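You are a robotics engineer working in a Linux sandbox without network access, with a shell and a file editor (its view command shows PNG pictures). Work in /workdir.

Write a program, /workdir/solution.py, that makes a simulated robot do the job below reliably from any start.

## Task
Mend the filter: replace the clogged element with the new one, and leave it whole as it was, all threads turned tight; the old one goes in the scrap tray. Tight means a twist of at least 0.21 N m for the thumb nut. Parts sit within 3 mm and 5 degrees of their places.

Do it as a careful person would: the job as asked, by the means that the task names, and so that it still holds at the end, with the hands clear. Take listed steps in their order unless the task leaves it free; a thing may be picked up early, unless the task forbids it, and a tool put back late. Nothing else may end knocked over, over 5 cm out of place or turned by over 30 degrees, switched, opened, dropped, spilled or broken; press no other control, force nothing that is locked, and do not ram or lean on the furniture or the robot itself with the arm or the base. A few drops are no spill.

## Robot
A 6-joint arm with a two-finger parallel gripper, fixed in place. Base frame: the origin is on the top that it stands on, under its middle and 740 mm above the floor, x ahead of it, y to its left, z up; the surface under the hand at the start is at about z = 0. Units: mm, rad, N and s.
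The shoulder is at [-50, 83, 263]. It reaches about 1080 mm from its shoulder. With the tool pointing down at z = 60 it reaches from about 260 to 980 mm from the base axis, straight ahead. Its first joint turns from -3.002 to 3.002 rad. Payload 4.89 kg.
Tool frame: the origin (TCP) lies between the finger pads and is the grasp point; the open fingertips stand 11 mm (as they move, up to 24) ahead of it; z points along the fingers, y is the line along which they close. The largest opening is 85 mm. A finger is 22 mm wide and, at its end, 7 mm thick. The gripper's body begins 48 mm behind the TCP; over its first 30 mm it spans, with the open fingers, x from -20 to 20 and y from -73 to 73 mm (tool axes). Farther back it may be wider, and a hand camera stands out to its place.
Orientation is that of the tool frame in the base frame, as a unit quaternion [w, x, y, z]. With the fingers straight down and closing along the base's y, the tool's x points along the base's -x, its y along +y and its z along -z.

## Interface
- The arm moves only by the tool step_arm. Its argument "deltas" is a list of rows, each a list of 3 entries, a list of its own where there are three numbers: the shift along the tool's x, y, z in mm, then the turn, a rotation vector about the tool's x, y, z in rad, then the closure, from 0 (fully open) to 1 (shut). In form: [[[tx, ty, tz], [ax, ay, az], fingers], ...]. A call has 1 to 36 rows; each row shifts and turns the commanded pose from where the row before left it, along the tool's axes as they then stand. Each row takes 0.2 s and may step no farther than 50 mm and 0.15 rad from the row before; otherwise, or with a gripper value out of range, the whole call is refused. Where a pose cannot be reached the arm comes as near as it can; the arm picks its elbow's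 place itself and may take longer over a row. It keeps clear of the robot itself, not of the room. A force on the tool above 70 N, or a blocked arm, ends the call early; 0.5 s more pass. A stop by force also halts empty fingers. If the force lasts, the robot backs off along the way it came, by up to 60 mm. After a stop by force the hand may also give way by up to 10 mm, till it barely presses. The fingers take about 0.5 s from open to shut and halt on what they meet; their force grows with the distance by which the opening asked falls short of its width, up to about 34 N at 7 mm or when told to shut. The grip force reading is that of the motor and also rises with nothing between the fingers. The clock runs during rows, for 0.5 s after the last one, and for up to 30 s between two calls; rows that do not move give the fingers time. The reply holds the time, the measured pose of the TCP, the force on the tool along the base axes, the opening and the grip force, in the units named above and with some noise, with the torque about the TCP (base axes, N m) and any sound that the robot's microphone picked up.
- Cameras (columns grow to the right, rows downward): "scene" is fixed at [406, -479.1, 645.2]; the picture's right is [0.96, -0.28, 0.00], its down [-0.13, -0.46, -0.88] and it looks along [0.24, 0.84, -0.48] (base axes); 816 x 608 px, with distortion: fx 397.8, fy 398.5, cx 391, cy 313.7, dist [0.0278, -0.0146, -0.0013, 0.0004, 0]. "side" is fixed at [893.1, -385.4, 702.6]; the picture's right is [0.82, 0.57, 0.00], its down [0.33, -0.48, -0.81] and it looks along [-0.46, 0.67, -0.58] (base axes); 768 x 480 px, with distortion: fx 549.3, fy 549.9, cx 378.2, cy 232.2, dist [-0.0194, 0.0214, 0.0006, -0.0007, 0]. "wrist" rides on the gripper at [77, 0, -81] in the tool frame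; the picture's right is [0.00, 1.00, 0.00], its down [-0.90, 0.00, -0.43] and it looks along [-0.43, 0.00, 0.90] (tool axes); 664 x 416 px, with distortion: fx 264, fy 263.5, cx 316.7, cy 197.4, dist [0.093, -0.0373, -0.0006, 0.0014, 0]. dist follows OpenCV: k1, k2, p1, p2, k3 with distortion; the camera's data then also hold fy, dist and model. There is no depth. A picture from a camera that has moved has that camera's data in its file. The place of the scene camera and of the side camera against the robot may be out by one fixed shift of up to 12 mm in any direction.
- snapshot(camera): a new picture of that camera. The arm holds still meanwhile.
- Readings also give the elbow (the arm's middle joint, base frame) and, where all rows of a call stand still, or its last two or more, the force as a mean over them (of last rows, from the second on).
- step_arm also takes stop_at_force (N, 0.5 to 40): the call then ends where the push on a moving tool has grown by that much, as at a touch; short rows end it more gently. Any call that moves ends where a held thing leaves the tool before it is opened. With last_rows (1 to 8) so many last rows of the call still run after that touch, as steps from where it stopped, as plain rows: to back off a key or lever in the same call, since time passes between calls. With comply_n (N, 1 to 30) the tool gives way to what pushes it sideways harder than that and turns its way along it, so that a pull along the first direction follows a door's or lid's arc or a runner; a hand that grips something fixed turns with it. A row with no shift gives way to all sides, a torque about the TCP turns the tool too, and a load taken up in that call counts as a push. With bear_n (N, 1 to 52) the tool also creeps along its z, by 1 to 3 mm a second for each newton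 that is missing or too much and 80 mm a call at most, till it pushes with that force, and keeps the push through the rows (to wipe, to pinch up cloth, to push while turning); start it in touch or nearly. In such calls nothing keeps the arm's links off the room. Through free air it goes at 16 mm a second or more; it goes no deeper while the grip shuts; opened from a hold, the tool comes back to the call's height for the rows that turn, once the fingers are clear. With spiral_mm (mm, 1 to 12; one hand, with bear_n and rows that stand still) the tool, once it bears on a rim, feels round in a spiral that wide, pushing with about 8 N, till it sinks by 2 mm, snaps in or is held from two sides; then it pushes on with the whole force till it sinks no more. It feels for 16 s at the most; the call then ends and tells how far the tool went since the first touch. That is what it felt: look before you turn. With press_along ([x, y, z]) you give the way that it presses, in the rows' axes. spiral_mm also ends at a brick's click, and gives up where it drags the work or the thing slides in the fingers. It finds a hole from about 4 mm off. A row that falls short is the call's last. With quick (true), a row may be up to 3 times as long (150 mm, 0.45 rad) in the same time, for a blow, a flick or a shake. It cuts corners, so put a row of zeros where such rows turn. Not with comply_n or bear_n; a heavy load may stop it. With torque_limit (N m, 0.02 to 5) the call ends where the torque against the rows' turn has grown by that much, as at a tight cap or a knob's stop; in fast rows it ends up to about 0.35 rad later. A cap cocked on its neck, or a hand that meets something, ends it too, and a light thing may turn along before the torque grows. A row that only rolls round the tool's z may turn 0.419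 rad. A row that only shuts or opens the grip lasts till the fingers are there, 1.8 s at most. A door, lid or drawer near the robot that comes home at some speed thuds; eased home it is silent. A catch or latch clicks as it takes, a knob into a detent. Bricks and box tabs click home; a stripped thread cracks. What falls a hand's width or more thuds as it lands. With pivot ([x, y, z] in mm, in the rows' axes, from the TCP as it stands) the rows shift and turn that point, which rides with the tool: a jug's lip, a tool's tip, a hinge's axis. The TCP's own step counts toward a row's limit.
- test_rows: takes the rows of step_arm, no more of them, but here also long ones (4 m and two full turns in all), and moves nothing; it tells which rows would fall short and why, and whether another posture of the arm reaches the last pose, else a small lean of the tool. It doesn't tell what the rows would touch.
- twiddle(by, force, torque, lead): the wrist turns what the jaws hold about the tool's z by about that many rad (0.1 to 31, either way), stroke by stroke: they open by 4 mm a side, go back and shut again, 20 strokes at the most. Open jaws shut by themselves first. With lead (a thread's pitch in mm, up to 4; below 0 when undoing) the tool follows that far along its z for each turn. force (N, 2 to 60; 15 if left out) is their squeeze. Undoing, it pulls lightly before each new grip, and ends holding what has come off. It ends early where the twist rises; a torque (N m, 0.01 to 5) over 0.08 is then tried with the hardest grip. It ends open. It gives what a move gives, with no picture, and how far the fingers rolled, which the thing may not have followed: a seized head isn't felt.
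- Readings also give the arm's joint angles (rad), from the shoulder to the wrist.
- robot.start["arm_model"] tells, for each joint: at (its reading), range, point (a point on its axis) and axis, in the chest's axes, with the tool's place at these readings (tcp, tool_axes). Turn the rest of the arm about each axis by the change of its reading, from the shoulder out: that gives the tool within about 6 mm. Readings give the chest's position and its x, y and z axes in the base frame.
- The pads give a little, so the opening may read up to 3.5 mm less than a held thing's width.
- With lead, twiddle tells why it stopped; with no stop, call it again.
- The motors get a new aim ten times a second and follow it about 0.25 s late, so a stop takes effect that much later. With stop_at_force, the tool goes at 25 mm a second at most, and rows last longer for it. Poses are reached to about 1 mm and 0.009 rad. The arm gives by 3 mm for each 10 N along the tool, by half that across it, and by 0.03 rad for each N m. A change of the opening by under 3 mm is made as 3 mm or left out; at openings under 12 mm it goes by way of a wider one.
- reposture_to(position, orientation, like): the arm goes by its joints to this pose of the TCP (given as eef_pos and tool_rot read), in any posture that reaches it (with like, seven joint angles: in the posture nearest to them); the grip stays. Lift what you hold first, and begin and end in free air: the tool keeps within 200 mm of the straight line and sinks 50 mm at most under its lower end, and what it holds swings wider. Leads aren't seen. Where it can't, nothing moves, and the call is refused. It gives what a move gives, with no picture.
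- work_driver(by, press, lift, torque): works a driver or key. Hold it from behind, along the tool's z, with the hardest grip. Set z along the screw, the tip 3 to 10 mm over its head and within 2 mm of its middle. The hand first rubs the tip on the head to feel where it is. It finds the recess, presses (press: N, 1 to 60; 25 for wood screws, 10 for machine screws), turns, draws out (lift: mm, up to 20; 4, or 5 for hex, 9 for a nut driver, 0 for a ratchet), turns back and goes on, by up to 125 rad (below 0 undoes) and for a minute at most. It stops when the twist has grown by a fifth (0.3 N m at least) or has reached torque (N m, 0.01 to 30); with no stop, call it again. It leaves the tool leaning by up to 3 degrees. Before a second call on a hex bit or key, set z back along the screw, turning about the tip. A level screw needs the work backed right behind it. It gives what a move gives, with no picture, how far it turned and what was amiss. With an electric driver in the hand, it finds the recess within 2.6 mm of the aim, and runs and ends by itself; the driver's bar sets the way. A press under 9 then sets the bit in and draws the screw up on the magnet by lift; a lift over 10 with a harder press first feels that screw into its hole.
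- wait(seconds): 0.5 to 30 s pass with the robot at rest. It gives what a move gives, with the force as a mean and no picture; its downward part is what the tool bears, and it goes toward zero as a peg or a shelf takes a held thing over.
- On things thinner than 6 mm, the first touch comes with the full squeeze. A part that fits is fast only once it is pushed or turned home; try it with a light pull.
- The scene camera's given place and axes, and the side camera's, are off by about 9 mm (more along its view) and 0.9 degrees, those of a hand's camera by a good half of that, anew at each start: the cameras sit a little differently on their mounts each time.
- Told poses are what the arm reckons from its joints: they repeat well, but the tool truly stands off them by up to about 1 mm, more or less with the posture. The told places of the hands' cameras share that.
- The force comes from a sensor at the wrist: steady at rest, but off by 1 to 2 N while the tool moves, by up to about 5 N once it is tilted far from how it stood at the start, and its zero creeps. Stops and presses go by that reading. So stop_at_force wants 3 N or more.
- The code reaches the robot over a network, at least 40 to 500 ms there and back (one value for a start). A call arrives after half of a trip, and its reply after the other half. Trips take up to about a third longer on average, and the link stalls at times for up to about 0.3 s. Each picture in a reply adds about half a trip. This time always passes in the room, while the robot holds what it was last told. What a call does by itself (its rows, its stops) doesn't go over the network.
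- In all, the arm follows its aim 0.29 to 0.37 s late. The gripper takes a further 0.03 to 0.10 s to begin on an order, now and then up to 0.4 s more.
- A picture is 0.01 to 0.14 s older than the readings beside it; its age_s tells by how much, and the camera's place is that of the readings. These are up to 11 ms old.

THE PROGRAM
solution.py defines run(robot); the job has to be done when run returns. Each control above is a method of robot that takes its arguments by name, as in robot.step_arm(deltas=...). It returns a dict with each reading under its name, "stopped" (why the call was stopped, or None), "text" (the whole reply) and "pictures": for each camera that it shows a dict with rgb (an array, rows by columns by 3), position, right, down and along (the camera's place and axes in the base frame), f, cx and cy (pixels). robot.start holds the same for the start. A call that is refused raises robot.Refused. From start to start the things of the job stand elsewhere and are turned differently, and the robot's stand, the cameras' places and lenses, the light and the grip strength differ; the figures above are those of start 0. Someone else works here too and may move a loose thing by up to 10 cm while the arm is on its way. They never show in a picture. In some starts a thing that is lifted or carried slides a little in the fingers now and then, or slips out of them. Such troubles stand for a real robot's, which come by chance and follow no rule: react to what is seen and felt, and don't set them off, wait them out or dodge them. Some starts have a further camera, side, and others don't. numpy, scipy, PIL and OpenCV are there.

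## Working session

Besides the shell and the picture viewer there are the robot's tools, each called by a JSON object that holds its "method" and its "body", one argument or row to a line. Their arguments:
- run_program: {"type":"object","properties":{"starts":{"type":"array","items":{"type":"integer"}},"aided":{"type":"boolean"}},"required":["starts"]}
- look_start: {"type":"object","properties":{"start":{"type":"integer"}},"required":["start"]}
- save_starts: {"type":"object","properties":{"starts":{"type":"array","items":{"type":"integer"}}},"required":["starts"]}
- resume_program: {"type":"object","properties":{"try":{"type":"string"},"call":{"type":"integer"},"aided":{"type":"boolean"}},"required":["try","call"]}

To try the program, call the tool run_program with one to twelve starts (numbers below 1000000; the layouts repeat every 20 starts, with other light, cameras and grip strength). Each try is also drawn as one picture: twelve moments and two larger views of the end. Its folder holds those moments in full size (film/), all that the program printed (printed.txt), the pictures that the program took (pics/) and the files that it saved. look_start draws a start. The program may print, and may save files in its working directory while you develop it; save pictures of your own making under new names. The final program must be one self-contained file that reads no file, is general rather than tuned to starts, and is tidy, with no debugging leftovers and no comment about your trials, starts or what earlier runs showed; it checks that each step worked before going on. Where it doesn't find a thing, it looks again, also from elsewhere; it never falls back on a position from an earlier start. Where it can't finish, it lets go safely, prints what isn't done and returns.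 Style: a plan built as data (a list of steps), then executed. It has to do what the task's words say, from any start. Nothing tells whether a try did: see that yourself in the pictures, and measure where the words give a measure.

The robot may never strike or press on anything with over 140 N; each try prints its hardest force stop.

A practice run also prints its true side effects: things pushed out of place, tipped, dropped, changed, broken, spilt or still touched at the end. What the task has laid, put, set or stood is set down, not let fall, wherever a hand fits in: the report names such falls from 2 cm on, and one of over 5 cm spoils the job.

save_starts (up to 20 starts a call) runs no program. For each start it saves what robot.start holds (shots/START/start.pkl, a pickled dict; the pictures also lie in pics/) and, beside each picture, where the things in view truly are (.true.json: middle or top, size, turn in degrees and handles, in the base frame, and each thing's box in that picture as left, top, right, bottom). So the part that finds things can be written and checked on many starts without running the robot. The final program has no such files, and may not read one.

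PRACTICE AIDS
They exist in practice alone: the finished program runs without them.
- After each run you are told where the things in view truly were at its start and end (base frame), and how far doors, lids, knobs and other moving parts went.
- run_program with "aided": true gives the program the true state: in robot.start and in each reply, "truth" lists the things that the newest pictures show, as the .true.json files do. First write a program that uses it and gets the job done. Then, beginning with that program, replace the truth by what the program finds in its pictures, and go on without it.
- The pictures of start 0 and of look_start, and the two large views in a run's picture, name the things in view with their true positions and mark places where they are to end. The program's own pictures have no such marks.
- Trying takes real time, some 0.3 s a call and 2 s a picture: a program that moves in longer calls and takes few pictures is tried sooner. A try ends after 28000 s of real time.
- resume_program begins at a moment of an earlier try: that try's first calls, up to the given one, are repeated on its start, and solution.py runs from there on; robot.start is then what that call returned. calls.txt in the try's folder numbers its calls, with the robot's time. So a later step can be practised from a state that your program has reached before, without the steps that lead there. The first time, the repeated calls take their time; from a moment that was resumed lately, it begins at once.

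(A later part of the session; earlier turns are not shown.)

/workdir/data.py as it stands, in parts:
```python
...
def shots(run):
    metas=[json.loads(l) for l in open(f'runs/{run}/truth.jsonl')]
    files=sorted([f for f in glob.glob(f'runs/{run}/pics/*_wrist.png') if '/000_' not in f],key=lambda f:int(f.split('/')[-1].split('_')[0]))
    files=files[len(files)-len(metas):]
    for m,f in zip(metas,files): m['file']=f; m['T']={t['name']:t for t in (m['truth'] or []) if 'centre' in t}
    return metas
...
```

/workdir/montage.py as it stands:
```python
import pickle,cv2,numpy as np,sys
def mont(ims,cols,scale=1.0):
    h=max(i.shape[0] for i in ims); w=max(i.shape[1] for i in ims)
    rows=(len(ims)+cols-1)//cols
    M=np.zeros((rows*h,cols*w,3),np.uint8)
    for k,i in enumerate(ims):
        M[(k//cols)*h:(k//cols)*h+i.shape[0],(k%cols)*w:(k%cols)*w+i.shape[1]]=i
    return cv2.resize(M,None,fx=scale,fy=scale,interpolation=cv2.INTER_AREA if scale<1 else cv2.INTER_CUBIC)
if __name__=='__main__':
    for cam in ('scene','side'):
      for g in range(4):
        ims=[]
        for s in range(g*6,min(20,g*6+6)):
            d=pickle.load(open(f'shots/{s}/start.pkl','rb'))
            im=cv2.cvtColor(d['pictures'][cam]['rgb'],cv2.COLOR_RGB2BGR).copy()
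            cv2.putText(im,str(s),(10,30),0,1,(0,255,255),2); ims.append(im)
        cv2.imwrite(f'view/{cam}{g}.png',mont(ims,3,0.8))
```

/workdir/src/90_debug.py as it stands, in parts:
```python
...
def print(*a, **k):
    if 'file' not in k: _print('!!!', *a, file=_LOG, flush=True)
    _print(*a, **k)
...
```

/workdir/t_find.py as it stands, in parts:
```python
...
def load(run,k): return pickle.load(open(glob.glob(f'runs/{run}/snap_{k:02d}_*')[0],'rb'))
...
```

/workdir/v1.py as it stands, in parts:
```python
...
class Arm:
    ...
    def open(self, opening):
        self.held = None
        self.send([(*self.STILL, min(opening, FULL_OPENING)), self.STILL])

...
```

```bash
cd /workdir && cat src/30_arm.py
```

```text
# ---------------------------------------------------------------- moving

class Arm:
    """Moves in the base frame, keeping track of the commanded pose and of what the fingers hold."""

    STILL = (np.zeros(3), np.zeros(3))

    def __init__(self, robot):
        self.robot = robot
        self.reading = robot.start
        self.aim, self.axes = self.position, self.measured_axes
        self.opening = FULL_OPENING
        self.held = None
        self.held_width = 0.0

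    @property
    def position(self):
        return np.array(self.reading["eef_pos"], float)

    @property
    def measured_axes(self):
        return Rotation.from_quat(np.roll(self.reading["tool_rot"], -1)).as_matrix()

    @property
    def yaw(self):
        return np.arctan2(-self.axes[0, 1], self.axes[1, 1])

    @property
    def twist(self):
        """The torque with which the fingers tighten a right-hand thread below them."""
        return self.reading["ft_torque"][2]

    @property
    def wrist(self):
        return self.reading["joint angles"][-1]

    @property
    def width(self):
        return self.reading["gripper_width"]

    def send(self, rows, **options):
        """Run rows of (shift, turn) or (shift, turn, opening); True if something stopped them."""
        for first in range(0, len(rows), 36):
            deltas = []
            for shift, turn, *opening in rows[first:first + 36]:
                self.opening = opening[0] if opening else self.opening
                closure = float(np.clip(1 - self.opening / FULL_OPENING, 0, 1))
                deltas.append([[float(x) for x in shift], [float(x) for x in turn], closure])
                self.aim = self.aim + self.axes @ shift
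                self.axes = self.axes @ Rotation.from_rotvec(turn).as_matrix()
            self.reading = self.robot.step_arm(deltas=deltas, **options)
            stopped = bool(self.reading["stopped"]) or "out of reach" in self.reading["text"]
            if stopped and "row's line" in self.reading["text"]:
                self.aim = np.r_[self.aim[:2], self.position[2]]
            elif stopped:
                self.aim, self.axes = self.position, self.measured_axes
            if self.held and self.width < self.held_width - 6:
                lost = self.held
                self.open(self.held_width + 14)
                raise Setback(f"the {lost.name} slipped out of the fingers")
            if stopped:
                return True
        return False

    def rows_to(self, target, axes, step):
        turn = Rotation.from_matrix(self.axes.T @ axes).as_rotvec()
        if abs(turn[2]) > 1.5 and abs(self.wrist + turn[2]) > WRIST_END:
            turn *= 1 - 2 * np.pi / np.linalg.norm(turn)
        count = int(max(1, np.ceil(apart(target, self.aim) / step), np.ceil(np.linalg.norm(turn) / 0.14)))
        shift = (np.asarray(target) - self.aim) / count
        poses = [self.axes @ Rotation.from_rotvec(turn * i / count).as_matrix() for i in range(count)]
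        return [(pose.T @ shift, turn / count) for pose in poses]

    def move(self, target, axes=None, step=40.0, rest=0):
        """A straight move through free air."""
        rows = self.rows_to(target, self.axes if axes is None else axes, step)
        if self.send(rows + [self.STILL] * rest):
            raise Setback("the arm was stopped on its way")

    def move_z(self, z, step=40.0):
        self.move(at(self.aim[:2], z), step=step)

    def travel(self, target, axes, height, rest=0):
        """Up to a height that clears everything, across, and down to the target; gently with a load."""
        step = 25.0 if self.held else 40.0
        if apart(target[:2], self.aim[:2]) > 3 or not np.allclose(axes, self.axes, atol=0.05):
            if self.aim[2] < height - 3:
                self.move_z(height, step)
            if target[2] < height - 3:
                self.move(at(target[:2], height), axes, step)
        self.move(target, axes, step, rest)

    def feel(self, z, force, step):
        """Move up or down to height z, or until a touch; True at a touch."""
        return self.send(self.rows_to(at(self.aim[:2], z), self.axes, step), stop_at_force=force)

    def lower(self, z, beyond):
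        """Go down to a touch expected at height z, slowly at the end; the height of the touch, or None."""
        if self.aim[2] > z + 8 and self.feel(z + 7, 5.0, 5.0) or self.feel(z - beyond, 4.0, 1.2):
            return self.position[2]
        return None

    def settle(self, target, axes, within=1.0):
        """Correct the pose until the readings agree with the target."""
        for _ in range(4):
            shift = target - self.position
            turn = Rotation.from_matrix(self.measured_axes.T @ axes).as_rotvec()
            askew = np.linalg.norm(turn) > 0.008
            if np.linalg.norm(shift[:2]) < within and abs(shift[2]) < 1.2 and not askew:
                break
            if np.linalg.norm(shift) > 15 or np.linalg.norm(turn) > 0.1:
                raise Setback("the arm cannot take the pose")
            self.send([(self.measured_axes.T @ shift, turn * askew)])
        self.aim, self.axes = np.array(target, float), axes

    def roll(self, angle, step=0.41, **options):
        """Roll round the tool's z; a positive angle tightens. True if the torque stopped it."""
        count = int(max(1, np.ceil(abs(angle) / step)))
        return self.send([(np.zeros(3), np.array([0, 0, angle / count]))] * count, **options)

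    def open(self, opening):
        self.held = None
        self.send([(*self.STILL, min(opening, FULL_OPENING)), self.STILL])

    def shut(self):
        self.send([(*self.STILL, 0.0)])

    def grasp(self, part, width):
        """Close in small steps, so that a fixed part isn't jolted, and check the width."""
        openings = [width + 4.0 - 3.2 * i for i in range(4)] + [0.0]
        self.send([(*self.STILL, opening) for opening in openings] + [self.STILL] * 2)
        if abs(self.width - width) > 0.3 * width:
            self.open(max(self.width, width) + 12)
            raise Setback(f"the fingers missed the {part.name}")
        self.held, self.held_width = part, self.width
```

```bash
cd /workdir && cat src/40_job.py; cat src/90_debug.py
```

```text
# ---------------------------------------------------------------- the job

UPRIGHT = pointing_down()


def reachable(place):
    return REACH[0] < np.linalg.norm(place) < REACH[1]


def drawn_in(place, z):
    """A place, drawn towards the base as far as the upright hand needs to reach it at height z."""
    return place * min(1.0, np.interp(z, [280, SURVEY_HEIGHT], [930, 860]) / np.linalg.norm(place))


def carry_height(part):
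    """A TCP height at which a part clears the stud even if it has slid to the very fingertips."""
    return STUD_TOP + 4 + fingertips(2 * part.radius) + part.height


@dataclass
class Sighting:
    place: np.ndarray
    floor: float
    views: list
    upright: bool
    lying: float = None     # the direction of its axis, if it is on its side


@dataclass
class Grip:
    place: np.ndarray
    low: float              # height of the lowest corner of the pads
    width: float
    yaw: float = 0.0
    lean: float = 0.0

    @classmethod
    def upright(cls, part, place, foot):
        return cls(place, foot + part.grip - fingertips(2 * part.radius), 2 * part.radius)

    @property
    def axes(self):
        return pointing_down(self.yaw, self.lean)

    @property
    def tcp(self):
        corner = (-HALF_PAD * np.clip(self.lean / 0.3, -1, 1), 0.0, fingertips(self.width))
        return at(self.place, self.low) - self.axes @ corner

    def outline(self):
        """Points on the fingers, the knuckles, the camera and the wrist of the opened hand."""
        fingers = [(x, side * (self.width / 2 + y), z) for x in (-13, 13) for side in (-1, 1)
                   for y, z in ((12, 20), (20, 20), (28, -15))]
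        knuckles = [(x, side * y, -45) for x in (-22, 22) for side in (-1, 1) for y in (55, 78)]
        camera = [(x, y, -60) for x in (70, 100) for y in (-25, 0, 25)]
        wrist = [(*point, z) for point in 45 * compass(4) for z in (-110, -170)]
        return np.array(fingers + knuckles + camera + wrist, float) @ self.axes.T + self.tcp


class Job:
    """The steps of the plan. Each can be begun again after a Setback."""

    def __init__(self, robot):
        self.robot = robot
        self.arm = Arm(robot)
        self.mount = np.zeros(6)
        self.survey_views = []      # the bench as it was, from each of SURVEY_POINTS
        self.axis = None            # the stud, as the arm reckons it with the tool at yaw 0
        self.nut_touch = None       # TCP height at which shut fingertips touch the tight nut
        self.nut_rise = 0.0         # how far the nut has been undone
        self.regrips = {}           # where the nut was felt, by the angle of the wrist
        self.places = {}            # where each loose part was last seen
        self.tray = None
        self.blocked_places = []
        self.blocked_grips = []
        self.across = 0.0           # the held part's axis from the TCP, along the tool's x
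        self.drop = 0.0             # its foot below the TCP, as it was gripped
        self.seen_across = 0.0      # where its top showed then

    # ---- looking

    def look(self):
        return View(self.robot.snapshot(camera="wrist")["pictures"]["wrist"], self.mount)

    def travel(self, place, z, axes=UPRIGHT, rest=0):
        self.arm.travel(at(place, z), axes, carry_height(self.arm.held) if self.arm.held else HOVER, rest)

    def look_down(self, place, z, yaw=0.0):
        """A picture with the camera straight over a place, or as near to that as the arm reaches."""
        if z > max(self.arm.aim[2] + 3, HOVER + 60):
            self.travel(drawn_in(self.arm.aim[:2], z), z, self.arm.axes)
        place = np.maximum(place, (REACH[0], -np.inf))
        axes = pointing_down(yaw, max(lean_at(place), 0.0))
        self.travel(drawn_in(place - (axes @ CAMERA)[:2], z), z, axes, rest=1)
        return self.look()

    def search(self, last_seen):
        """Pairs of views, (now, at the survey): from near where a thing was last seen, then from all over."""
        yield self.look_down(last_seen - (75, 0), 280.0), None
        for index in np.argsort(apart(SURVEY_POINTS, last_seen - (80, 0))):
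            yield self.look_down(SURVEY_POINTS[index], SURVEY_HEIGHT), self.survey_views[index]

    def may_be(self, part, place):
        """Whether a place is within reach and not that of something else."""
        others = [spot for other, spot in self.places.items() if other is not part]
        return (reachable(place) and apart(place, self.axis) > part.radius
                and all(apart(place, spot) > 20 for spot in others))

    def candidates(self, part, view, before):
        """The (place, floor) of whatever looks like the part: standing on the bench or the filter, or toppled."""
        hint = self.places.get(part, self.axis)
        tops = view.tops(part, part.height, *view.field, "ground")
        found = [(place, 0.0) for place in sorted(tops, key=lambda place: apart(place, hint))]
        if before:
            found += [(place, 0.0) for place in view.patches(part, before)]
            for floor, reach in ((BASE_TOP, 55), (COLLAR.seat, HOUSING.radius)):
                found += [(place, floor) for place in view.tops(part, floor + part.height, self.axis, reach)]
        return [(place, floor) for place, floor in found if self.may_be(part, place)]

    def examine(self, part, place, floor):
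        """Look closely at a candidate; a Sighting if it is the part."""
        z = floor + part.height
        near = self.look_down(place, max(HOVER, z + 125))
        top = near.measure(part, z, place, 25.0)
        if top is not None and near.shows_end(top, z):
            upright = not near.upside_down(part, top.centre, z)
            return Sighting(top.centre, floor or near.floor(part, top.centre), [near], upright)
        if floor == 0:
            views = [near, self.look_down(place - (110, 0), HOVER + 30)]
            place, angle, match = fit_lying(views, part, place)
            if match > 0.55:
                return Sighting(place, near.floor(part, place), views, False, angle)
        return None

    def locate(self, part):
        """Find a loose part."""
        for view, before in self.search(self.places.get(part, self.axis)):
            examined = []
            for place, floor in self.candidates(part, view, before):
                if len(examined) < 3 and all(apart(place, other) > 20 for other in examined):
                    examined.append(place)
                    seen = self.examine(part, place, floor)
                    if seen and self.may_be(part, seen.place):
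                        self.places[part] = seen.place
                        seen.views.append(view)
                        return seen
        raise Trouble(f"the {part.name} is nowhere to be seen")

    def locate_tray(self):
        """Find the scrap tray; gives the picture that shows it from above."""
        for far, _ in self.search(self.tray):
            place = far.tray()
            if place is not None and reachable(place):
                near = far if apart(far.position[:2], place) < 90 else self.look_down(place - (60, 0), 280.0)
                place = near.tray()
                if place is not None:
                    self.tray = place
                    return near
        raise Trouble("the scrap tray is nowhere to be seen")

    def in_tray(self, part):
        tops = self.locate_tray().tops(part, TRAY_FLOOR + part.height, self.tray, 45.0, "red")
        if tops:
            self.places[part] = tops[0]
        return bool(tops)

    def sits_on_stud(self, part):
        """Look whether a part is on the stud, at its own height."""
        self.travel(self.axis, HOVER, rest=1)
        top = self.look().measure(part, part.seat + part.height, self.axis, 6.0)
        return top is not None and apart(top.centre, self.axis) < 3.5

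    def held_across(self, view, part, slide=0.0):
        """Where the held part's top shows, along the tool's x; None if it isn't between the fingers like that."""
        tcp = self.arm.position
        top = view.measure(part, tcp[2] - self.drop - slide + part.height, tcp[:2], 12.0)
        return None if top is None else self.arm.axes[:2, 0] @ (top.centre - tcp[:2])

    def slide(self, part):
        """How far the held part has slid down in the fingers, or None. To the camera it seems to come nearer."""
        view = self.look()
        for slide in (0.0, 8.0, 16.0):
            across = self.held_across(view, part, slide)
            if across is not None:
                return slide + (across - self.seen_across) * (self.drop + slide - part.height - CAMERA[2]) / CAMERA[0]
        return None

    def free_place(self, stretch=1.0, reach=(450.0, 830.0)):
        """A place near the filter with bare bench all round it, `stretch` times as far along x."""
        cell = 4.0
        grid = square(self.axis, 380, cell)
        bare = np.max([view.shows("bench", at(grid, 0.0)) for view in self.survey_views], axis=0) > 0.5
        bare = ~ndimage.binary_opening(~bare, np.ones((3, 3)))
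        things = [(place, part.radius) for part, place in self.places.items()]
        things += [(place, 25) for place in self.blocked_places] + [(self.tray, 70), (self.axis, 55)]
        for place, radius in things:
            bare &= apart(grid, place) > radius
        room = ndimage.distance_transform_edt(np.pad(bare, 1), (cell / stretch, cell))[1:-1, 1:-1]
        camera = grid + (UPRIGHT @ CAMERA)[:2]
        cost = apart(grid, self.axis) + 8 * np.maximum(80 - room, 0) + 8 * np.maximum(85 - apart(camera, self.axis), 0)
        cost[(apart(grid, 0) < reach[0]) | (apart(grid, 0) > reach[1]) | (room < 40)] = np.inf
        if np.isinf(cost.min()):
            raise Trouble("there is no room on the bench")
        return grid.reshape(-1, 2)[cost.argmin()]

    def best_grip(self, part, seen):
        """The grip within the arm's reach that keeps the hand best clear of the part's neighbours."""
        def crowding(grip):
            points = grip.outline()
            now, before = (np.max([view.shows("ground", points[None])[0] for view in views], axis=0)
                           for views in (seen.views, self.survey_views))
            hidden = np.where(points[:, 2] > HOUSING.height + 4, 0.4 * (1 - np.maximum(now, before)), 1 - now)
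            by_stud = np.maximum(1 - apart(points[:, :2], self.axis) / 35, 0) * (points[:, 2] < STUD_TOP + 15)
            tried = sum(apart(grip.place, other.place) < 15 and abs(np.sin(grip.yaw - other.yaw)) < 0.3
                        for other in self.blocked_grips)
            return hidden.sum() + 10 * by_stud.sum() + 8 * tried + 1.5 * (abs(grip.yaw) + (grip.yaw != 0))

        if seen.lying is None:
            grip = Grip.upright(part, seen.place, seen.floor)
            grips = [replace(grip, yaw=yaw) for yaw in np.arange(-8, 9) * np.pi / 16]
        else:
            widths = [2 * part.radius, part.height]
            grips = [Grip(seen.place, seen.floor + 0.4 * part.radius, widths[i % 2], seen.lying + i * np.pi / 2)
                     for i in range(-2, 3)]
        for grip in grips:
            grip.lean = lean_at(seen.place) / np.cos(grip.yaw - np.arctan2(*seen.place[::-1]))
        grips = [grip for grip in grips if grip.width < 60 and abs(grip.yaw) < 2.3 and -0.62 < grip.lean < 1.05]
        if not grips:
            raise Trouble(f"the hand cannot get at the {part.name}")
        return min(grips, key=crowding)

    # ---- handling

    def let_go(self):
        """Open the fingers round a part that rests on something, and draw them back."""
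        self.arm.open(self.arm.width + 14)
        self.arm.move(self.arm.aim - 30 * self.arm.axes[:, 2], step=15.0)

    def hover(self, grip, top):
        """Bring the opened hand over a part whose top is at the given height."""
        above = at(grip.tcp[:2], max(top + 32, 115.0))
        self.arm.opening = min(grip.width + 22, FULL_OPENING)
        self.travel(above[:2], above[2], grip.axes)
        self.arm.settle(above, grip.axes)

    def close_on(self, part, grip):
        """Come down round a part, ready to stop at a touch, and close on it."""
        arm, above = self.arm, self.arm.aim
        if arm.feel(grip.tcp[2], 5.0, 5.0) and arm.position[2] > grip.tcp[2] + 2:
            self.blocked_grips.append(grip)
            arm.move(above, step=20.0)
            raise Setback(f"the hand met something on its way down to the {part.name}")
        arm.grasp(part, grip.width)

    def grasp(self, part, grip, foot):
        """Grip an upright part, see that it is the right one and well between the fingers, and note how."""
        arm, top = self.arm, foot + part.height
        self.hover(grip, top)
        if part in self.places:
            view, face = self.look(), at(grip.place + 0.7 * part.rim * compass(16), top)
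            if view.shows("ground", face[None]).mean() > 0.25 and not view.measure(part, top, grip.place, 4.0):
                raise Setback(f"the {part.name} is no longer where it was")
        self.close_on(part, grip)
        self.across = arm.axes[:2, 0] @ (grip.place - arm.position[:2])
        self.drop = arm.position[2] - foot
        view = self.look()
        self.seen_across = self.held_across(view, part)
        if self.seen_across is None or abs(self.seen_across - self.across) > 4.0 or abs(arm.width - grip.width) > 4.0:
            self.let_go()
            raise Setback(f"the {part.name} isn't well between the fingers")
        if part in (OLD, NEW) and part in self.places and view.element(grip.place, foot) is not part:
            self.places[view.element(grip.place, foot)] = self.places.pop(part)
            self.let_go()
            raise Setback(f"that is not the {part.name}")
        self.places.pop(part, None)

    def reposition(self, part, seen):
        """Bring an awkwardly placed part to an open place; once it is there, give it a quarter turn."""
        arm = self.arm
        del self.places[part]
        goal = self.free_place(stretch=2.2, reach=TURNING_REACH)
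        self.places[part] = seen.place
        middle, other_middle = (part.height / 2, part.radius)[::1 if seen.lying is None else -1]
        if not seen.upright and apart(seen.place, goal) < 40 and abs(seen.lying or 0.0) < 0.4:
            grip = Grip(seen.place, max(middle - 14, 3.0), 2 * part.radius, seen.lying or 0.0, QUARTER_TURN[0])
            axes, rest, height = pointing_down(lean=QUARTER_TURN[1]), other_middle, 110.0
        else:
            grip = self.best_grip(part, seen)
            yaw = 0.0 if grip.width == 2 * part.radius else -np.pi / 2
            axes, rest, height = pointing_down(yaw, grip.lean), middle, carry_height(part)
        self.hover(grip, seen.floor + 2 * middle)
        self.close_on(part, grip)
        in_hand = arm.axes.T @ (at(seen.place, seen.floor + middle) - arm.position)
        target = at(goal, max(rest, 13.0)) - axes @ in_hand
        try:
            arm.move_z(height, step=15.0)
            arm.move(at(target[:2], height), axes, step=25.0)
< truncated lines 299-306 >
...part, stand it the right way up if need be, and grip it."""
        for _ in range(8):
            seen = self.locate(part)
            if seen.upright and lean_at(seen.place) == 0:
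                return self.grasp(part, self.best_grip(part, seen), seen.floor)
            self.reposition(part, seen)
            self.arm.open(FULL_OPENING)
        raise Trouble(f"the {part.name} cannot be stood up")

    def take(self, part):
        """Get a part upright into the hand from wherever it is, clear of the stud."""
        arm = self.arm
        if arm.held is not part:
            arm.open(FULL_OPENING)
            if part in self.places or not self.sits_on_stud(part):
                self.pick_up(part)
            elif part is NUT:
                self.unscrew(part)
            else:
                self.grasp(part, Grip.upright(part, self.axis, part.seat), part.seat)
        if arm.held is not part:
            raise Setback(f"the {part.name} slipped out of the fingers")
        if apart(arm.aim[:2], self.axis) > 15:
            arm.move_z(arm.aim[2] + 20, step=10.0)
        elif arm.aim[2] < STUD_TOP + self.drop + 6 and arm.feel(STUD_TOP + self.drop + 8, 12.0, 5.0):
            self.let_go()
            raise Setback(f"the {part.name} sticks on the stud")

    def set_down(self, part, place, floor):
        arm = self.arm
        self.travel(place - self.across * UPRIGHT[:2, 0], floor + 65 + self.drop, rest=1)
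        slide = self.slide(part)
        rest = floor + self.drop + (10.0 if slide is None else slide)
        touch = arm.lower(rest, beyond=16.0)
        if touch is None or touch > rest + 7:
            self.blocked_places.append(place)
            arm.move_z(arm.aim[2] + 30, step=10.0)
            raise Setback(f"the {part.name} didn't come down where it should")
        self.places[part] = place
        self.let_go()

    def thread_on(self, part):
        """Slide the held part down the stud, feeling for the hole if need be; True if it got home."""
        arm = self.arm
        above = at(self.axis - self.across * UPRIGHT[:2, 0], carry_height(part))
        self.travel(above[:2], above[2])
        arm.settle(above, UPRIGHT, within=0.35)
        slide = self.slide(part)
        if slide is None or abs(slide) > 9:
            return False
        entry = STUD_TOP - (part.height - 4 if part is HOUSING else 0)
        home = part.seat + self.drop
        if arm.lower(entry + self.drop + slide, beyond=3.0) is None:
            arm.lower(home + slide, beyond=8.0)
        doubt = 2.5 if part is NUT else 12.0
        for width, allowed in ((4.0, min(slide, 0) + doubt), (7.0, slide + doubt)):
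            if arm.position[2] > home + allowed:
                arm.send([arm.STILL] * 3, bear_n=6.0, spiral_mm=width)
        return arm.position[2] < home + slide + doubt

    def touch_nut(self):
        """The TCP's height when the shut fingertips touch the top of the tight nut."""
        self.travel(self.axis, HOVER)
        self.arm.shut()
        touch = self.arm.lower(NUT_TOP + fingertips(0), beyond=8.0)
        self.arm.move_z(HOVER)
        if touch is None:
            raise Setback("the fingertips found no nut")
        return touch

    def reach_nut(self):
        """Come down round the nut where it is on its thread, and close on it."""
        foot = NUT.seat - THREAD + self.nut_rise
        grip = Grip.upright(NUT, self.axis, foot)
        self.hover(grip, foot + NUT.height)
        self.close_on(NUT, grip)

    def regrip_nut(self, wrist):
        """Roll the open hand to a wrist angle and grip the nut on its thread."""
        arm = self.arm
        z = NUT.seat - THREAD + self.nut_rise + NUT.grip
        if apart(arm.aim, at(self.axis, z)) > 8:
            self.reach_nut()
        arm.open(2 * NUT.radius + 12)
        arm.roll(wrist - arm.wrist)
        arm.settle(at(self.regrips.get(wrist, self.axis), z), pointing_down(arm.yaw))
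        arm.grasp(NUT, 2 * NUT.radius)
        self.regrips[wrist] = arm.position[:2]

    def turn_nut(self, wrist, **options):
        """Roll the gripped nut to a wrist angle; True if the twist stopped it."""
        before = self.arm.wrist
        stopped = self.arm.roll(wrist - before, **options)
        self.nut_rise = float(np.clip(self.nut_rise - (self.arm.wrist - before) * LEAD, 0, THREAD))
        return stopped

    def nut_lifts(self, z):
        """Pull lightly on the nut, gripped at height z; True if it is off its thread."""
        try:
            if self.arm.feel(z + 9, 5.0, 1.0):
                self.arm.move_z(z + 1.0)
                return False
        except Setback:
            return not self.arm.held
        return True

    # ---- the steps

    def survey(self, part):
        """Picture the whole bench, and find the filter by its nut, the new element and the tray."""
        self.survey_views = views = [self.look_down(point, SURVEY_HEIGHT) for point in SURVEY_POINTS]
        nuts = [(apart(view.position[:2], place), *place) for view in views
                for place in view.tops(part, NUT_TOP, *view.field, "blue") if lean_at(place) == 0]
        trays = [(apart(view.position[:2], place), *place) for view in views
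                 for place in [view.tray()] if place is not None and lean_at(place) == 0]
        if not nuts or not trays:
            raise Setback("the filter and the scrap tray don't both show")
        self.axis, self.tray = np.array(min(nuts)[1:]), np.array(min(trays)[1:])
        elements = [(apart(view.position[:2], place), *place) for view in views
                    for place, _ in self.candidates(NEW, view, None)]
        if not elements:
            raise Setback(f"the {NEW.name} doesn't show")
        self.places[NEW] = np.array(min(elements)[1:])

    def gauge(self, part):
        """Calibrate the camera on the nut, then find the nut's height and the stud's axis by touch."""
        views = []
        for z, yaw in [(320.0, 0.0)] + [(HOVER, yaw) for yaw in (0.0, 1.2, 2.4, -1.2, -2.4, 0.0)]:
            views.append(self.look_down(self.axis, z, yaw))
            self.mount, self.axis, _ = calibrate(views, self.axis, self.mount)
        self.travel(self.axis, HOVER, rest=1)
        self.mount, self.axis, used = calibrate(views + [self.look()], self.axis, self.mount)
        for view in self.survey_views + views:
            view.remount(self.mount)
        top = views[-1].measure(part, NUT_TOP, self.axis, 6.0)
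        if top is None or used < 6:
            raise Setback("the nut doesn't show clearly")
        self.axis = top.centre
        self.nut_touch = self.touch_nut()
        self.reach_nut()
        self.axis[1] = self.arm.position[1]

    def unscrew(self, part):
        """Undo the nut stroke by stroke, under a light pull, until it lifts."""
        arm = self.arm
        for _ in range(14):
            self.regrip_nut(STROKE)
            z = arm.aim[2]
            if self.nut_rise > 0:
                arm.move_z(z + 1.8)
            self.turn_nut(-STROKE, **({"torque_limit": 0.2} if self.nut_rise > THREAD / 2 else {}))
            if self.nut_rise > 0.7 * THREAD and self.nut_lifts(z):
                self.nut_rise, self.across, self.seen_across, self.drop = THREAD, 0.0, 0.0, part.grip
                return
        raise Trouble("the nut doesn't come off")

    def park(self, part):
        """Take a part off the filter and stand it on a free place on the bench."""
        self.take(part)
        self.set_down(part, self.free_place(), 0.0)
        self.travel(self.places[part], HOVER, rest=1)
        top = self.look().measure(part, part.height, self.places[part], 12.0)
        if top is None:
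            raise Setback(f"the {part.name} doesn't stand where it was put")
        self.places[part] = top.centre

    def scrap(self, part):
        """Stand the old element in the scrap tray."""
        self.locate_tray()
        self.take(part)
        self.set_down(part, self.tray, TRAY_FLOOR)
        self.arm.open(FULL_OPENING)
        if not self.in_tray(part):
            raise Setback(f"the {part.name} isn't in the tray")

    def fit(self, part):
        """Put a part on the stud and see that it has gone all the way down."""
        self.take(part)
        if not self.thread_on(part):
            self.park(part)
            raise Setback(f"the {part.name} didn't go onto the stud")
        if part is NUT:
            self.nut_rise = THREAD
        else:
            self.let_go()
            if not self.sits_on_stud(part):
                raise Setback(f"the {part.name} isn't seated")

    def screw_down(self, part):
        """Run the nut down its thread until it meets the collar."""
        arm = self.arm
        if self.nut_rise > THREAD - 1 and arm.held is not part:
            self.fit(part)
        for stroke in range(14):
            if stroke or arm.held is not part:
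                self.regrip_nut(-STROKE)
            arm.move_z(arm.aim[2] - 0.8)
            before = arm.wrist
            if self.turn_nut(STROKE, step=0.3, torque_limit=0.12):
                if self.nut_rise < 2.0:
                    return
                if arm.wrist - before < 1.0:
                    break
        self.unscrew(part)
        self.park(part)
        raise Setback("the nut didn't run down its thread")

    def tighten(self, part):
        """Turn the nut on in small steps until the wrist feels well over the twist that is asked."""
        arm = self.arm
        self.regrip_nut(-1.0)
        twists, felt = [], 0.0
        while felt < 1.35 * TIGHT and len(twists) < 30:
            arm.send([(np.zeros(3), np.array([0, 0, 0.05])), arm.STILL])
            twists.append(arm.twist)
            felt = max(felt, sum(twists[-4:]) / 4)
        self.let_go()
        if felt < 1.05 * TIGHT:
            raise Setback("the nut isn't tight")
        print(f"The nut took a twist of {felt:.2f} N m.")

    def inspect(self, part):
        """The nut stands as high as it did, and the old element is still in the tray."""
        if abs(self.touch_nut() - self.nut_touch) > 1.5:
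            raise Trouble("the nut doesn't stand at its former height")
        self.arm.open(FULL_OPENING)
        if not self.in_tray(OLD):
            self.scrap(OLD)

    def withdraw(self):
        """Set down whatever is still held and take the hand clear."""
        if self.arm.held:
            self.park(self.arm.held)
        self.travel(drawn_in(self.arm.aim[:2], 300.0), 300.0, self.arm.axes)


def attempt(action, *arguments):
    for remaining in reversed(range(TRIES)):
        try:
            return action(*arguments)
        except Setback as setback:
            print(f"Setback: {setback}; " + ("trying again." if remaining else "giving up."))
    raise Trouble("it failed too often")


def run(robot):
    job = Job(robot)
    for index, (step, part) in enumerate(PLAN):
        try:
            attempt(getattr(job, step), part)
        except (Trouble, robot.Refused) as trouble:
            left = ", ".join(f"{step} ({part.name})" for step, part in PLAN[index:])
            print(f"Stopped because {trouble}. Not done: {left}.")
            break
    else:
        print("The filter is whole again with the new element, and the old one is in the scrap tray.")
    try:
        attempt(job.withdraw)
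    except (Trouble, robot.Refused) as trouble:
        print(f"The hand could not be taken clear because {trouble}.")


# ================= development wrapper (not in the final file)
import sys as _sys, json as _json, traceback as _tb
np.set_printoptions(precision=2, suppress=True, linewidth=200)
_LOG = open('log.txt', 'w'); _TRUTH = open('truth.jsonl', 'w')
def _log(*a): print(*a, file=_LOG, flush=True)
_print = print
def print(*a, **k):
    if 'file' not in k: _print('!!!', *a, file=_LOG, flush=True)
    _print(*a, **k)
def _who():
    f = _sys._getframe(2); names = []
    while f and f.f_code.co_name not in ('attempt', '_run', 'run'):
        if f.f_code.co_name not in ('send', 'inner', 'move_z', '_inj_send', '_inj_exam'): names.append(f.f_code.co_name)
        f = f.f_back
    return '.'.join(reversed(names))
class _Spy:
    def __init__(s, r): s.r = r; s.start = r.start; s.Refused = r.Refused; s.n = 0; s.job = None; s.last = r.start
    def __getattr__(s, k): return getattr(s.r, k)
    def step_arm(s, **kw):
        o = s.r.step_arm(**kw); s.n += 1
        opt = {k: v for k, v in kw.items() if k != 'deltas'}
        extra = [l for l in o['text'].split('\n') if not l.startswith(('elbow','chest','joint angles','tool_rot','joints allow','t:','eef_pos','contact_force','ft_torque','gripper_width','finger_force','mean force'))]
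        _log(s.n, 't', o['t'], _who(), len(kw['deltas']), opt or '', 'p', o['eef_pos'], 'F', o.get('mean force', o['contact_force']), 'T', o['ft_torque'], 'w', o['gripper_width'], 'j6', o['joint angles'][-1], '; '.join(extra)[:260])
        s.last = o
        return o
    def snapshot(s, **kw):
        o0 = s.r.snapshot(**kw); o = {**s.last, 'truth': [], **o0}; s.n += 1; who = _who(); j = s.job
        held = j.arm.held.name if j.arm.held else None
        rel = ''
        for t in o.get('truth', []):
            if t['name'] == held: rel = ('HELD', np.array(t['centre']) - o['eef_pos'] + [0, 0, j.arm.held.grip - j.arm.held.height / 2], 'tilt', t['tilt'])
        _log(s.n, 't', o['t'], 'SNAP', who, rel)
        _print(_json.dumps(dict(n=s.n, who=who, held=held, mount=list(j.mount), eef=list(o['eef_pos']), rot=list(o['tool_rot']), truth=o.get('truth'))), file=_TRUTH, flush=True)
        return o0
def _trace(cls, name):
    f = getattr(cls, name)
    def inner(self, *a, **k):
        r = f(self, *a, **k)
        _log('      ', name, [x.name if isinstance(x, Part) else x for x in a[:3] if not isinstance(x, (View, list, tuple, Sighting, Circle)) and np.size(x) < 5], '->', f'{r.centre} r {r.radius:.2f} sup {r.support:.2f}' if isinstance(r, Circle) else (r.place, r.floor, r.upright, r.lying) if isinstance(r, Sighting) else r.name if isinstance(r, Part) else r)
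        return r
    setattr(cls, name, inner)
for _c, _n in ((View, 'measure'), (View, 'tray'), (Job, 'candidates'), (View, 'shows_end'), (View, 'upside_down'), (View, 'element'), (Job, 'best_grip'), (Job, 'examine'), (Job, 'slide'), (Job, 'held_across'), (Job, 'roomiest_yaw'), (View, 'patches'), (Job, 'closed_end_towards_camera'), (Job, 'sits_on_stud'), (Job, 'free_place'), (Job, 'touch_nut'), (Job, 'in_tray')):
    if hasattr(_c, _n): _trace(_c, _n)
_fl = fit_lying
def fit_lying(*a):
    r = _fl(*a); _log('       fit_lying', r); return r
_init = Job.__init__
def _new_init(self, robot):
    _init(self, robot); robot.job = self
Job.__init__ = _new_init
_attempt = attempt
def attempt(action, *a):
    j = action.__self__
    _log('=====', action.__name__, [x.name for x in a], 'axis', j.axis, 'mount', j.mount[:3], np.degrees(j.mount[3:]))
    return _attempt(action, *a)
_run = run
def run(robot):
    try: _run(_Spy(robot))
    except Exception:
        _log(_tb.format_exc()); raise
```

```bash
cd /workdir && cat t_meas2.py; echo ------; cat t_meas3.py; echo -----; cat data.py; sed -n 295,310p src/40_job.py; diff <(sed -n '/def measure/,/def shows_end/p' v_old.py) <(sed -n '/def measure/,/def shows_end/p' v1.py)
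```

```text
import pickle,numpy as np,glob,os
from v1 import *
from data import *
from multiprocessing import Pool
R=pickle.load(open('marg.pkl','rb')); PARTS={p.name:p for p in [NUT,COLLAR,HOUSING,MAGNET,OLD,NEW]}
def cands(v,part,z,guess,reach,true):
    grid,_,score=v.roundness(part,z,guess,reach); out=[]
    for place in peaks(score,grid,6.0,0.08)[:3]:
        s=score.reshape(-1)[apart(grid.reshape(-1,2),place).argmin()]
        rim=v.circle(v.circle(place,z,part.rim,2.0).centre,z,part.rim,2.0); hole=v.circle(rim.centre,z,HOLE,1.0)
        out.append((apart(rim.centre,true),s,rim.support,hole.support,rim.radius/part.rim,apart(hole.centre,rim.centre)))
    return out
def do(run):
    ms=shots(run); M={m['n']:m for m in ms}; mount=np.array(ms[-1]['mount']); out=[]
    for d in R:
        if d['run']!=run or d['ctx'] not in('held','slide','sits_on_stud'): continue
        m=M[d['n']]; v=View(pic(m),mount); part=PARTS[d['part']]; t=m['T'][part.name]; z=t['foot_top_z'][1]; c=np.array(t['centre'][:2],float)
        o=dict(d,c=cands(v,part,z,c+(1,.5),6. if d['ctx']=='sits_on_stud' else 12.,c))
        if d['ctx']=='sits_on_stud' and part in(OLD,NEW,HOUSING):
            q=COLLAR if part is HOUSING else MAGNET
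            if q.name not in m['T'] or apart(m['T'][q.name]['centre'][:2],c)>10: o['absent']=cands(v,q,q.seat+q.height,c,6.,c)
        out.append(o)
    return out
with Pool(2) as P: O=sum(P.map(do,sorted({d['run'] for d in R})),[])
pickle.dump(O,open('meas2.pkl','wb'))
------
import pickle,numpy as np
O=pickle.load(open('meas2.pkl','rb'))
np.set_printoptions(precision=2,suppress=True,linewidth=200)
ok=lambda c:c[2]>0.35 and abs(c[4]-1)<0.12
keys=dict(score=lambda c:c[1],sup=lambda c:c[2],both=lambda c:c[2]+c[3],prod=lambda c:c[1]*c[2])
for name,key in keys.items():
    bad=[];margin=[]
    for o in O:
        cs=[c for c in o['c'] if ok(c)]; t=[c for c in cs if c[0]<2.9]; f=[c for c in cs if c[0]>=2.9]
        if not t: bad.append((o['run'],o['n'],'none')); continue
        if f: margin.append((max(map(key,t))/max(map(key,f)),o['run'],o['n'],o['ctx'],o['part']))
    print(name,bad,[(round(float(m[0]),2),*m[3:]) for m in sorted(margin)[:6]])
for ctx in('held','slide','sits_on_stud'):
  for p in sorted({o['part'] for o in O}):
    t=np.array([min(o['c']) for o in O if o['ctx']==ctx and o['part']==p and min(o['c'])[0]<2.9])
    if len(t): print(ctx,p,'hole sup',np.sort(t[:,3])[:3],'sum',np.sort(t[:,2]+t[:,3])[:3],'off',np.sort(t[:,5])[-3:])
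a=np.array(sorted([c for o in O for c in o.get('absent',[]) if ok(c)]))
print(a[:8])
-----
import json,glob,cv2,numpy as np
def shots(run):
    metas=[json.loads(l) for l in open(f'runs/{run}/truth.jsonl')]
    files=sorted([f for f in glob.glob(f'runs/{run}/pics/*_wrist.png') if '/000_' not in f],key=lambda f:int(f.split('/')[-1].split('_')[0]))
    files=files[len(files)-len(metas):]
    for m,f in zip(metas,files): m['file']=f; m['T']={t['name']:t for t in (m['truth'] or []) if 'centre' in t}
    return metas
def pic(m):
    p=json.load(open(m['file'][:-3]+'json')); p['rgb']=cv2.imread(m['file'])[...,::-1].copy(); return p
        target = at(goal, max(rest, 13.0)) - axes @ in_hand
        try:
            arm.move_z(height, step=15.0)
            arm.move(at(target[:2], height), axes, step=25.0)
            self.places[part] = goal
        finally:
            if arm.held:
                arm.lower(target[2], beyond=14.0)
                self.let_go()

    def pick_up(self, part):
        """Find a loose part, stand it the right way up if need be, and grip it."""
        for _ in range(8):
            seen = self.locate(part)
            if seen.upright and lean_at(seen.place) == 0:
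                return self.grasp(part, self.best_grip(part, seen), seen.floor)
2,4c2,7
<         """The part's top face near a guess, from its rim and its hole; None if it isn't there."""
<         tops = self.tops(part, z, guess, reach, least=0.15)
<         if not tops:
---
>         """The part's top face near a guess, by its shape alone, since it may be in shadow; None if it isn't there."""
>         grid, _, score = self.roundness(part, z, guess, reach)
>         rims = [self.circle(self.circle(place, z, part.rim, 2.0).centre, z, part.rim, 2.0)
>                 for place in peaks(score, grid, 6.0, 0.08)[:3]]
>         rims = [rim for rim in rims if rim.support > 0.35 and abs(rim.radius / part.rim - 1) < tolerance]
>         if not rims:
6,7c9
<         rim = self.circle(tops[0], z, part.rim, 2.0)
<         rim = self.circle(rim.centre, z, part.rim, 2.0)
---
>         rim = max(rims, key=lambda rim: rim.support)
11c13
<         return rim if rim.support > 0.35 and abs(rim.radius / part.rim - 1) < tolerance else None
---
>         return rim
```

```bash
cd /workdir && cat > t_meas4.py <<'E'
import pickle,numpy as np
O=pickle.load(open('meas2.pkl','rb'))
np.set_printoptions(precision=3,suppress=True,linewidth=200)
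ok=lambda c:c[2]>0.35 and abs(c[4]-1)<0.12
for ctx in('held','slide','sits_on_stud'):
  for p in sorted({o['part'] for o in O}):
    t=[max([c for c in o['c'] if ok(c)],key=lambda c:c[1]*c[2]) for o in O if o['ctx']==ctx and o['part']==p]
    if t:
        t=np.array(t); print(ctx,p,len(t),'q',np.sort(t[:,1]*t[:,2])[:6],'med',np.median(t[:,1]*t[:,2]).round(2),'err',np.sort(t[:,0])[-4:])
a=np.array(sorted([c for o in O for c in o.get('absent',[]) if ok(c) and c[0]<3.5],key=lambda c:-c[1]*c[2]))
print(sum('absent' in o for o in O),len(a)); print(np.c_[a,a[:,1]*a[:,2]][:8])
for o in O:
    if o['ctx']=='sits_on_stud' and o['part']=='magnet ring':
        c=max([c for c in o['c'] if ok(c)],key=lambda c:c[1]*c[2])
        if c[0]>1.5 or c[1]*c[2]<0.2: print(o['run'],o['n'],np.array(c))
E
python3 t_meas4.py
```

```text
held clogged element 45 q [0.084 0.099 0.101 0.108 0.109 0.111] med 0.21 err [1.428 1.489 1.594 1.692]
held filter housing 80 q [0.128 0.145 0.147 0.152 0.156 0.157] med 0.22 err [1.751 1.934 1.954 2.059]
held magnet ring 80 q [0.108 0.108 0.113 0.118 0.125 0.126] med 0.19 err [1.619 1.638 1.651 1.685]
held new element 43 q [0.229 0.233 0.234 0.238 0.243 0.244] med 0.31 err [1.341 1.362 1.402 1.568]
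held sealing collar 76 q [0.131 0.144 0.147 0.152 0.164 0.17 ] med 0.24 err [1.307 1.35  1.493 1.603]
held thumb nut 31 q [0.133 0.152 0.155 0.156 0.162 0.163] med 0.19 err [1.585 1.666 2.21  2.403]
slide clogged element 43 q [0.185 0.206 0.217 0.219 0.24  0.241] med 0.36 err [2.006 2.035 2.12  2.777]
slide filter housing 87 q [0.153 0.205 0.21  0.228 0.229 0.231] med 0.28 err [2.273 2.313 2.336 2.662]
slide magnet ring 88 q [0.145 0.169 0.18  0.19  0.201 0.201] med 0.26 err [1.779 1.807 1.912 2.016]
slide new element 39 q [0.181 0.19  0.194 0.216 0.234 0.235] med 0.34 err [1.613 1.797 1.923 2.015]
slide sealing collar 87 q [0.177 0.178 0.184 0.204 0.206 0.206] med 0.32 err [1.76  1.762 1.784 1.801]
slide thumb nut 80 q [0.102 0.111 0.128 0.135 0.138 0.139] med 0.19 err [2.017 2.119 2.277 2.81 ]
sits_on_stud clogged element 65 q [0.342 0.346 0.353 0.36  0.361 0.364] med 0.42 err [1.324 1.363 1.401 1.913]
sits_on_stud filter housing 110 q [0.343 0.346 0.351 0.367 0.374 0.378] med 0.44 err [1.577 1.63  1.645 1.881]
sits_on_stud magnet ring 116 q [0.119 0.145 0.158 0.161 0.163 0.17 ] med 0.24 err [1.502 1.509 1.548 3.32 ]
sits_on_stud new element 50 q [0.343 0.343 0.349 0.357 0.359 0.369] med 0.4 err [1.677 1.718 1.758 1.887]
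sits_on_stud sealing collar 107 q [0.073 0.404 0.438 0.449 0.455 0.457] med 0.51 err [1.637 1.665 1.699 7.289]
sits_on_stud thumb nut 5 q [0.291 0.302 0.313 0.316 0.325] med 0.31 err [0.996 1.021 1.064 1.087]
224 23
[[1.829 0.177 0.411 0.611 0.924 0.14  0.073]
 [3.375 0.16  0.4   0.5   0.969 0.826 0.064]
 [2.114 0.163 0.356 0.7   0.977 1.05  0.058]
 [1.837 0.149 0.356 0.522 1.033 0.716 0.053]
 [2.74  0.132 0.378 0.722 0.934 0.627 0.05 ]
 [1.385 0.122 0.389 0.7   0.924 0.406 0.047]
 [2.069 0.122 0.356 0.556 0.952 0.484 0.043]
 [3.273 0.101 0.411 0.478 1.037 0.449 0.042]]
013_start11 262 [0.194 0.273 0.656 0.733 1.007 0.087]
013_start8 139 [0.374 0.301 0.656 0.756 1.003 0.484]
013_start8 253 [1.338 0.302 0.578 0.767 1.014 0.933]
015_start10 207 [0.631 0.279 0.678 0.8   1.013 0.175]
015_start11 149 [0.41  0.268 0.656 0.8   1.011 0.33 ]
015_start11 240 [3.32  0.233 0.511 0.356 1.009 0.78 ]
015_start12 212 [1.509 0.376 0.844 0.867 1.011 0.128]
015_start14 123 [0.716 0.253 0.733 0.744 1.007 0.14 ]
015_start14 212 [1.064 0.235 0.722 0.733 1.013 0.202]
018_start18 126 [1.435 0.303 0.522 0.611 1.065 1.135]
018_start18 280 [0.709 0.293 0.644 0.811 1.009 0.441]
018_start18 299 [1.39  0.309 0.522 0.722 1.062 1.108]
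018_start19 170 [0.159 0.256 0.767 0.756 1.014 0.179]
018_start19 264 [0.501 0.239 0.767 0.789 1.011 0.237]
019_start103 237 [1.071 0.258 0.722 0.789 1.015 0.112]
019_start108 131 [0.93  0.264 0.7   0.767 1.013 0.27 ]
019_start111 125 [0.306 0.24  0.678 0.756 1.013 0.107]
019_start111 215 [0.564 0.254 0.7   0.767 1.005 0.23 ]
019_start111 365 [0.374 0.221 0.656 0.822 1.011 0.347]
020_start127 212 [1.502 0.356 0.767 0.867 1.011 0.362]
020_start129 135 [1.121 0.258 0.722 0.778 1.008 0.216]
020_start129 232 [0.848 0.257 0.744 0.778 1.007 0.18 ]
020_start132 152 [1.548 0.315 0.767 0.9   1.015 0.461]
```

```bash
cd /workdir && cat >> t_meas4.py <<'E'
for o in O:
    if o['ctx']=='sits_on_stud' and o['part']=='sealing collar' and min(o['c'])[0]>2 or (o['run'],o['n'])==('015_start11',240): print(o['run'],o['n'],np.array(o['c']),{k:v for k,v in o.items() if k!='c'})
E
python3 t_meas4.py | tail -8; cat t_crop.py
```

```text
020_start127 212 [1.502 0.356 0.767 0.867 1.011 0.362]
020_start129 135 [1.121 0.258 0.722 0.778 1.008 0.216]
020_start129 232 [0.848 0.257 0.744 0.778 1.007 0.18 ]
020_start132 152 [1.548 0.315 0.767 0.9   1.015 0.461]
015_start11 240 [[3.32  0.233 0.511 0.356 1.009 0.78 ]] {'run': '015_start11', 'n': 240, 'ctx': 'sits_on_stud', 'part': 'magnet ring', 'shape': np.float32(0.23304678), 'col': np.float32(0.99992746), 'sup': np.float64(0.5111111111111111), 'r': np.float64(1.0092827541649998), 'off': np.float64(76.60234983340918), 'err': np.float64(3.3198294974369658)}
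018_start19 476 [[7.289 0.187 0.389 0.511 0.987 0.848]
 [3.285 0.181 0.322 0.356 0.98  0.226]
 [3.49  0.089 0.333 0.4   0.984 0.757]] {'run': '018_start19', 'n': 476, 'ctx': 'sits_on_stud', 'part': 'sealing collar', 'shape': np.float32(0.18098977), 'col': np.float32(0.038869105), 'sup': np.float64(0.32222222222222224), 'r': np.float64(0.9802593590589541), 'off': np.float64(75.70006605016933), 'err': np.float64(3.2846753088262304)}
import sys,cv2,numpy as np,json
from montage import mont
import v1
from data import *
def crop(run,n,name,half=70,scale=3):
    m=[m for m in shots(run) if m['n']==n][0]
    v=v1.View(pic(m),np.array(m['mount'])); t=[t for k,t in m['T'].items() if name in k][0]
    c=np.array(t['centre'],float); c[2]=t['foot_top_z'][1]
    u=v.project(c)
    im=cv2.getRectSubPix(cv2.imread(m['file']),(2*half,2*half),tuple(map(float,u)))
    im=cv2.resize(im,None,fx=scale,fy=scale,interpolation=cv2.INTER_CUBIC)
    cv2.putText(im,f"{run[4:]} {n} t{t['tilt']}",(5,18),0,0.55,(0,255,255),1)
    return im
if __name__=='__main__':
    name=sys.argv[1]; half=int(sys.argv[2]); ims=[]
    for a in sys.argv[3:]:
        run,ns=a.split(':')
        for n in ns.split(','): ims.append(crop(run,int(n),name,half,170/half))
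    cv2.imwrite('view/a.png',mont(ims,4))
```

```bash
cd /workdir && python3 t_crop.py magnet 50 015_start11:240,149 018_start18:126 015_start14:212 && cp view/a.png view/b.png && python3 t_crop.py collar 70 018_start19:476; python3 - <<'E'
from data import *
for run,n in (('015_start11',240),('018_start19',476)):
    m=[m for m in shots(run) if m['n']==n][0]
    for k,t in m['T'].items(): print(run,k,t['centre'],t.get('tilt'),t.get('foot_top_z'))
E
```

```text
015_start11 new element [500.0, 90.0, 65.0] 0 [40.0, 90.0]
015_start11 magnet ring [500.0, 90.0, 96.0] 0 [90.0, 102.0]
015_start11 filter housing [416.0, 182.0, 39.0] 0 [0.0, 78.0]
015_start11 sealing collar [592.0, -42.0, 5.0] 0 [0.0, 9.0]
015_start11 thumb nut [499.0, -42.0, 9.0] 0 [0.0, 17.0]
015_start11 clogged element [626.0, 109.0, 29.0] 0 [4.0, 54.0]
015_start11 scrap tray [626.0, 109.0, 15.0] 0 [0.0, 30.0]
015_start11 leaflet [440.0, 361.0, 133.0] 0 [0.0, 265.0]
018_start19 new element [550.0, 91.0, 65.0] 0 [40.0, 90.0]
018_start19 filter housing [550.0, 90.0, 73.0] 0 [34.0, 112.0]
018_start19 sealing collar [550.0, 90.0, 117.0] 0 [112.0, 121.0]
018_start19 thumb nut [550.0, 90.0, 130.0] 180 [121.0, 138.0]
018_start19 clogged element [723.0, 155.0, 29.0] 0 [4.0, 54.0]
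018_start19 scrap tray [724.0, 154.0, 15.0] 0 [0.0, 30.0]
018_start19 leaflet [462.0, 370.0, 133.0] 0 [0.0, 265.0]
```

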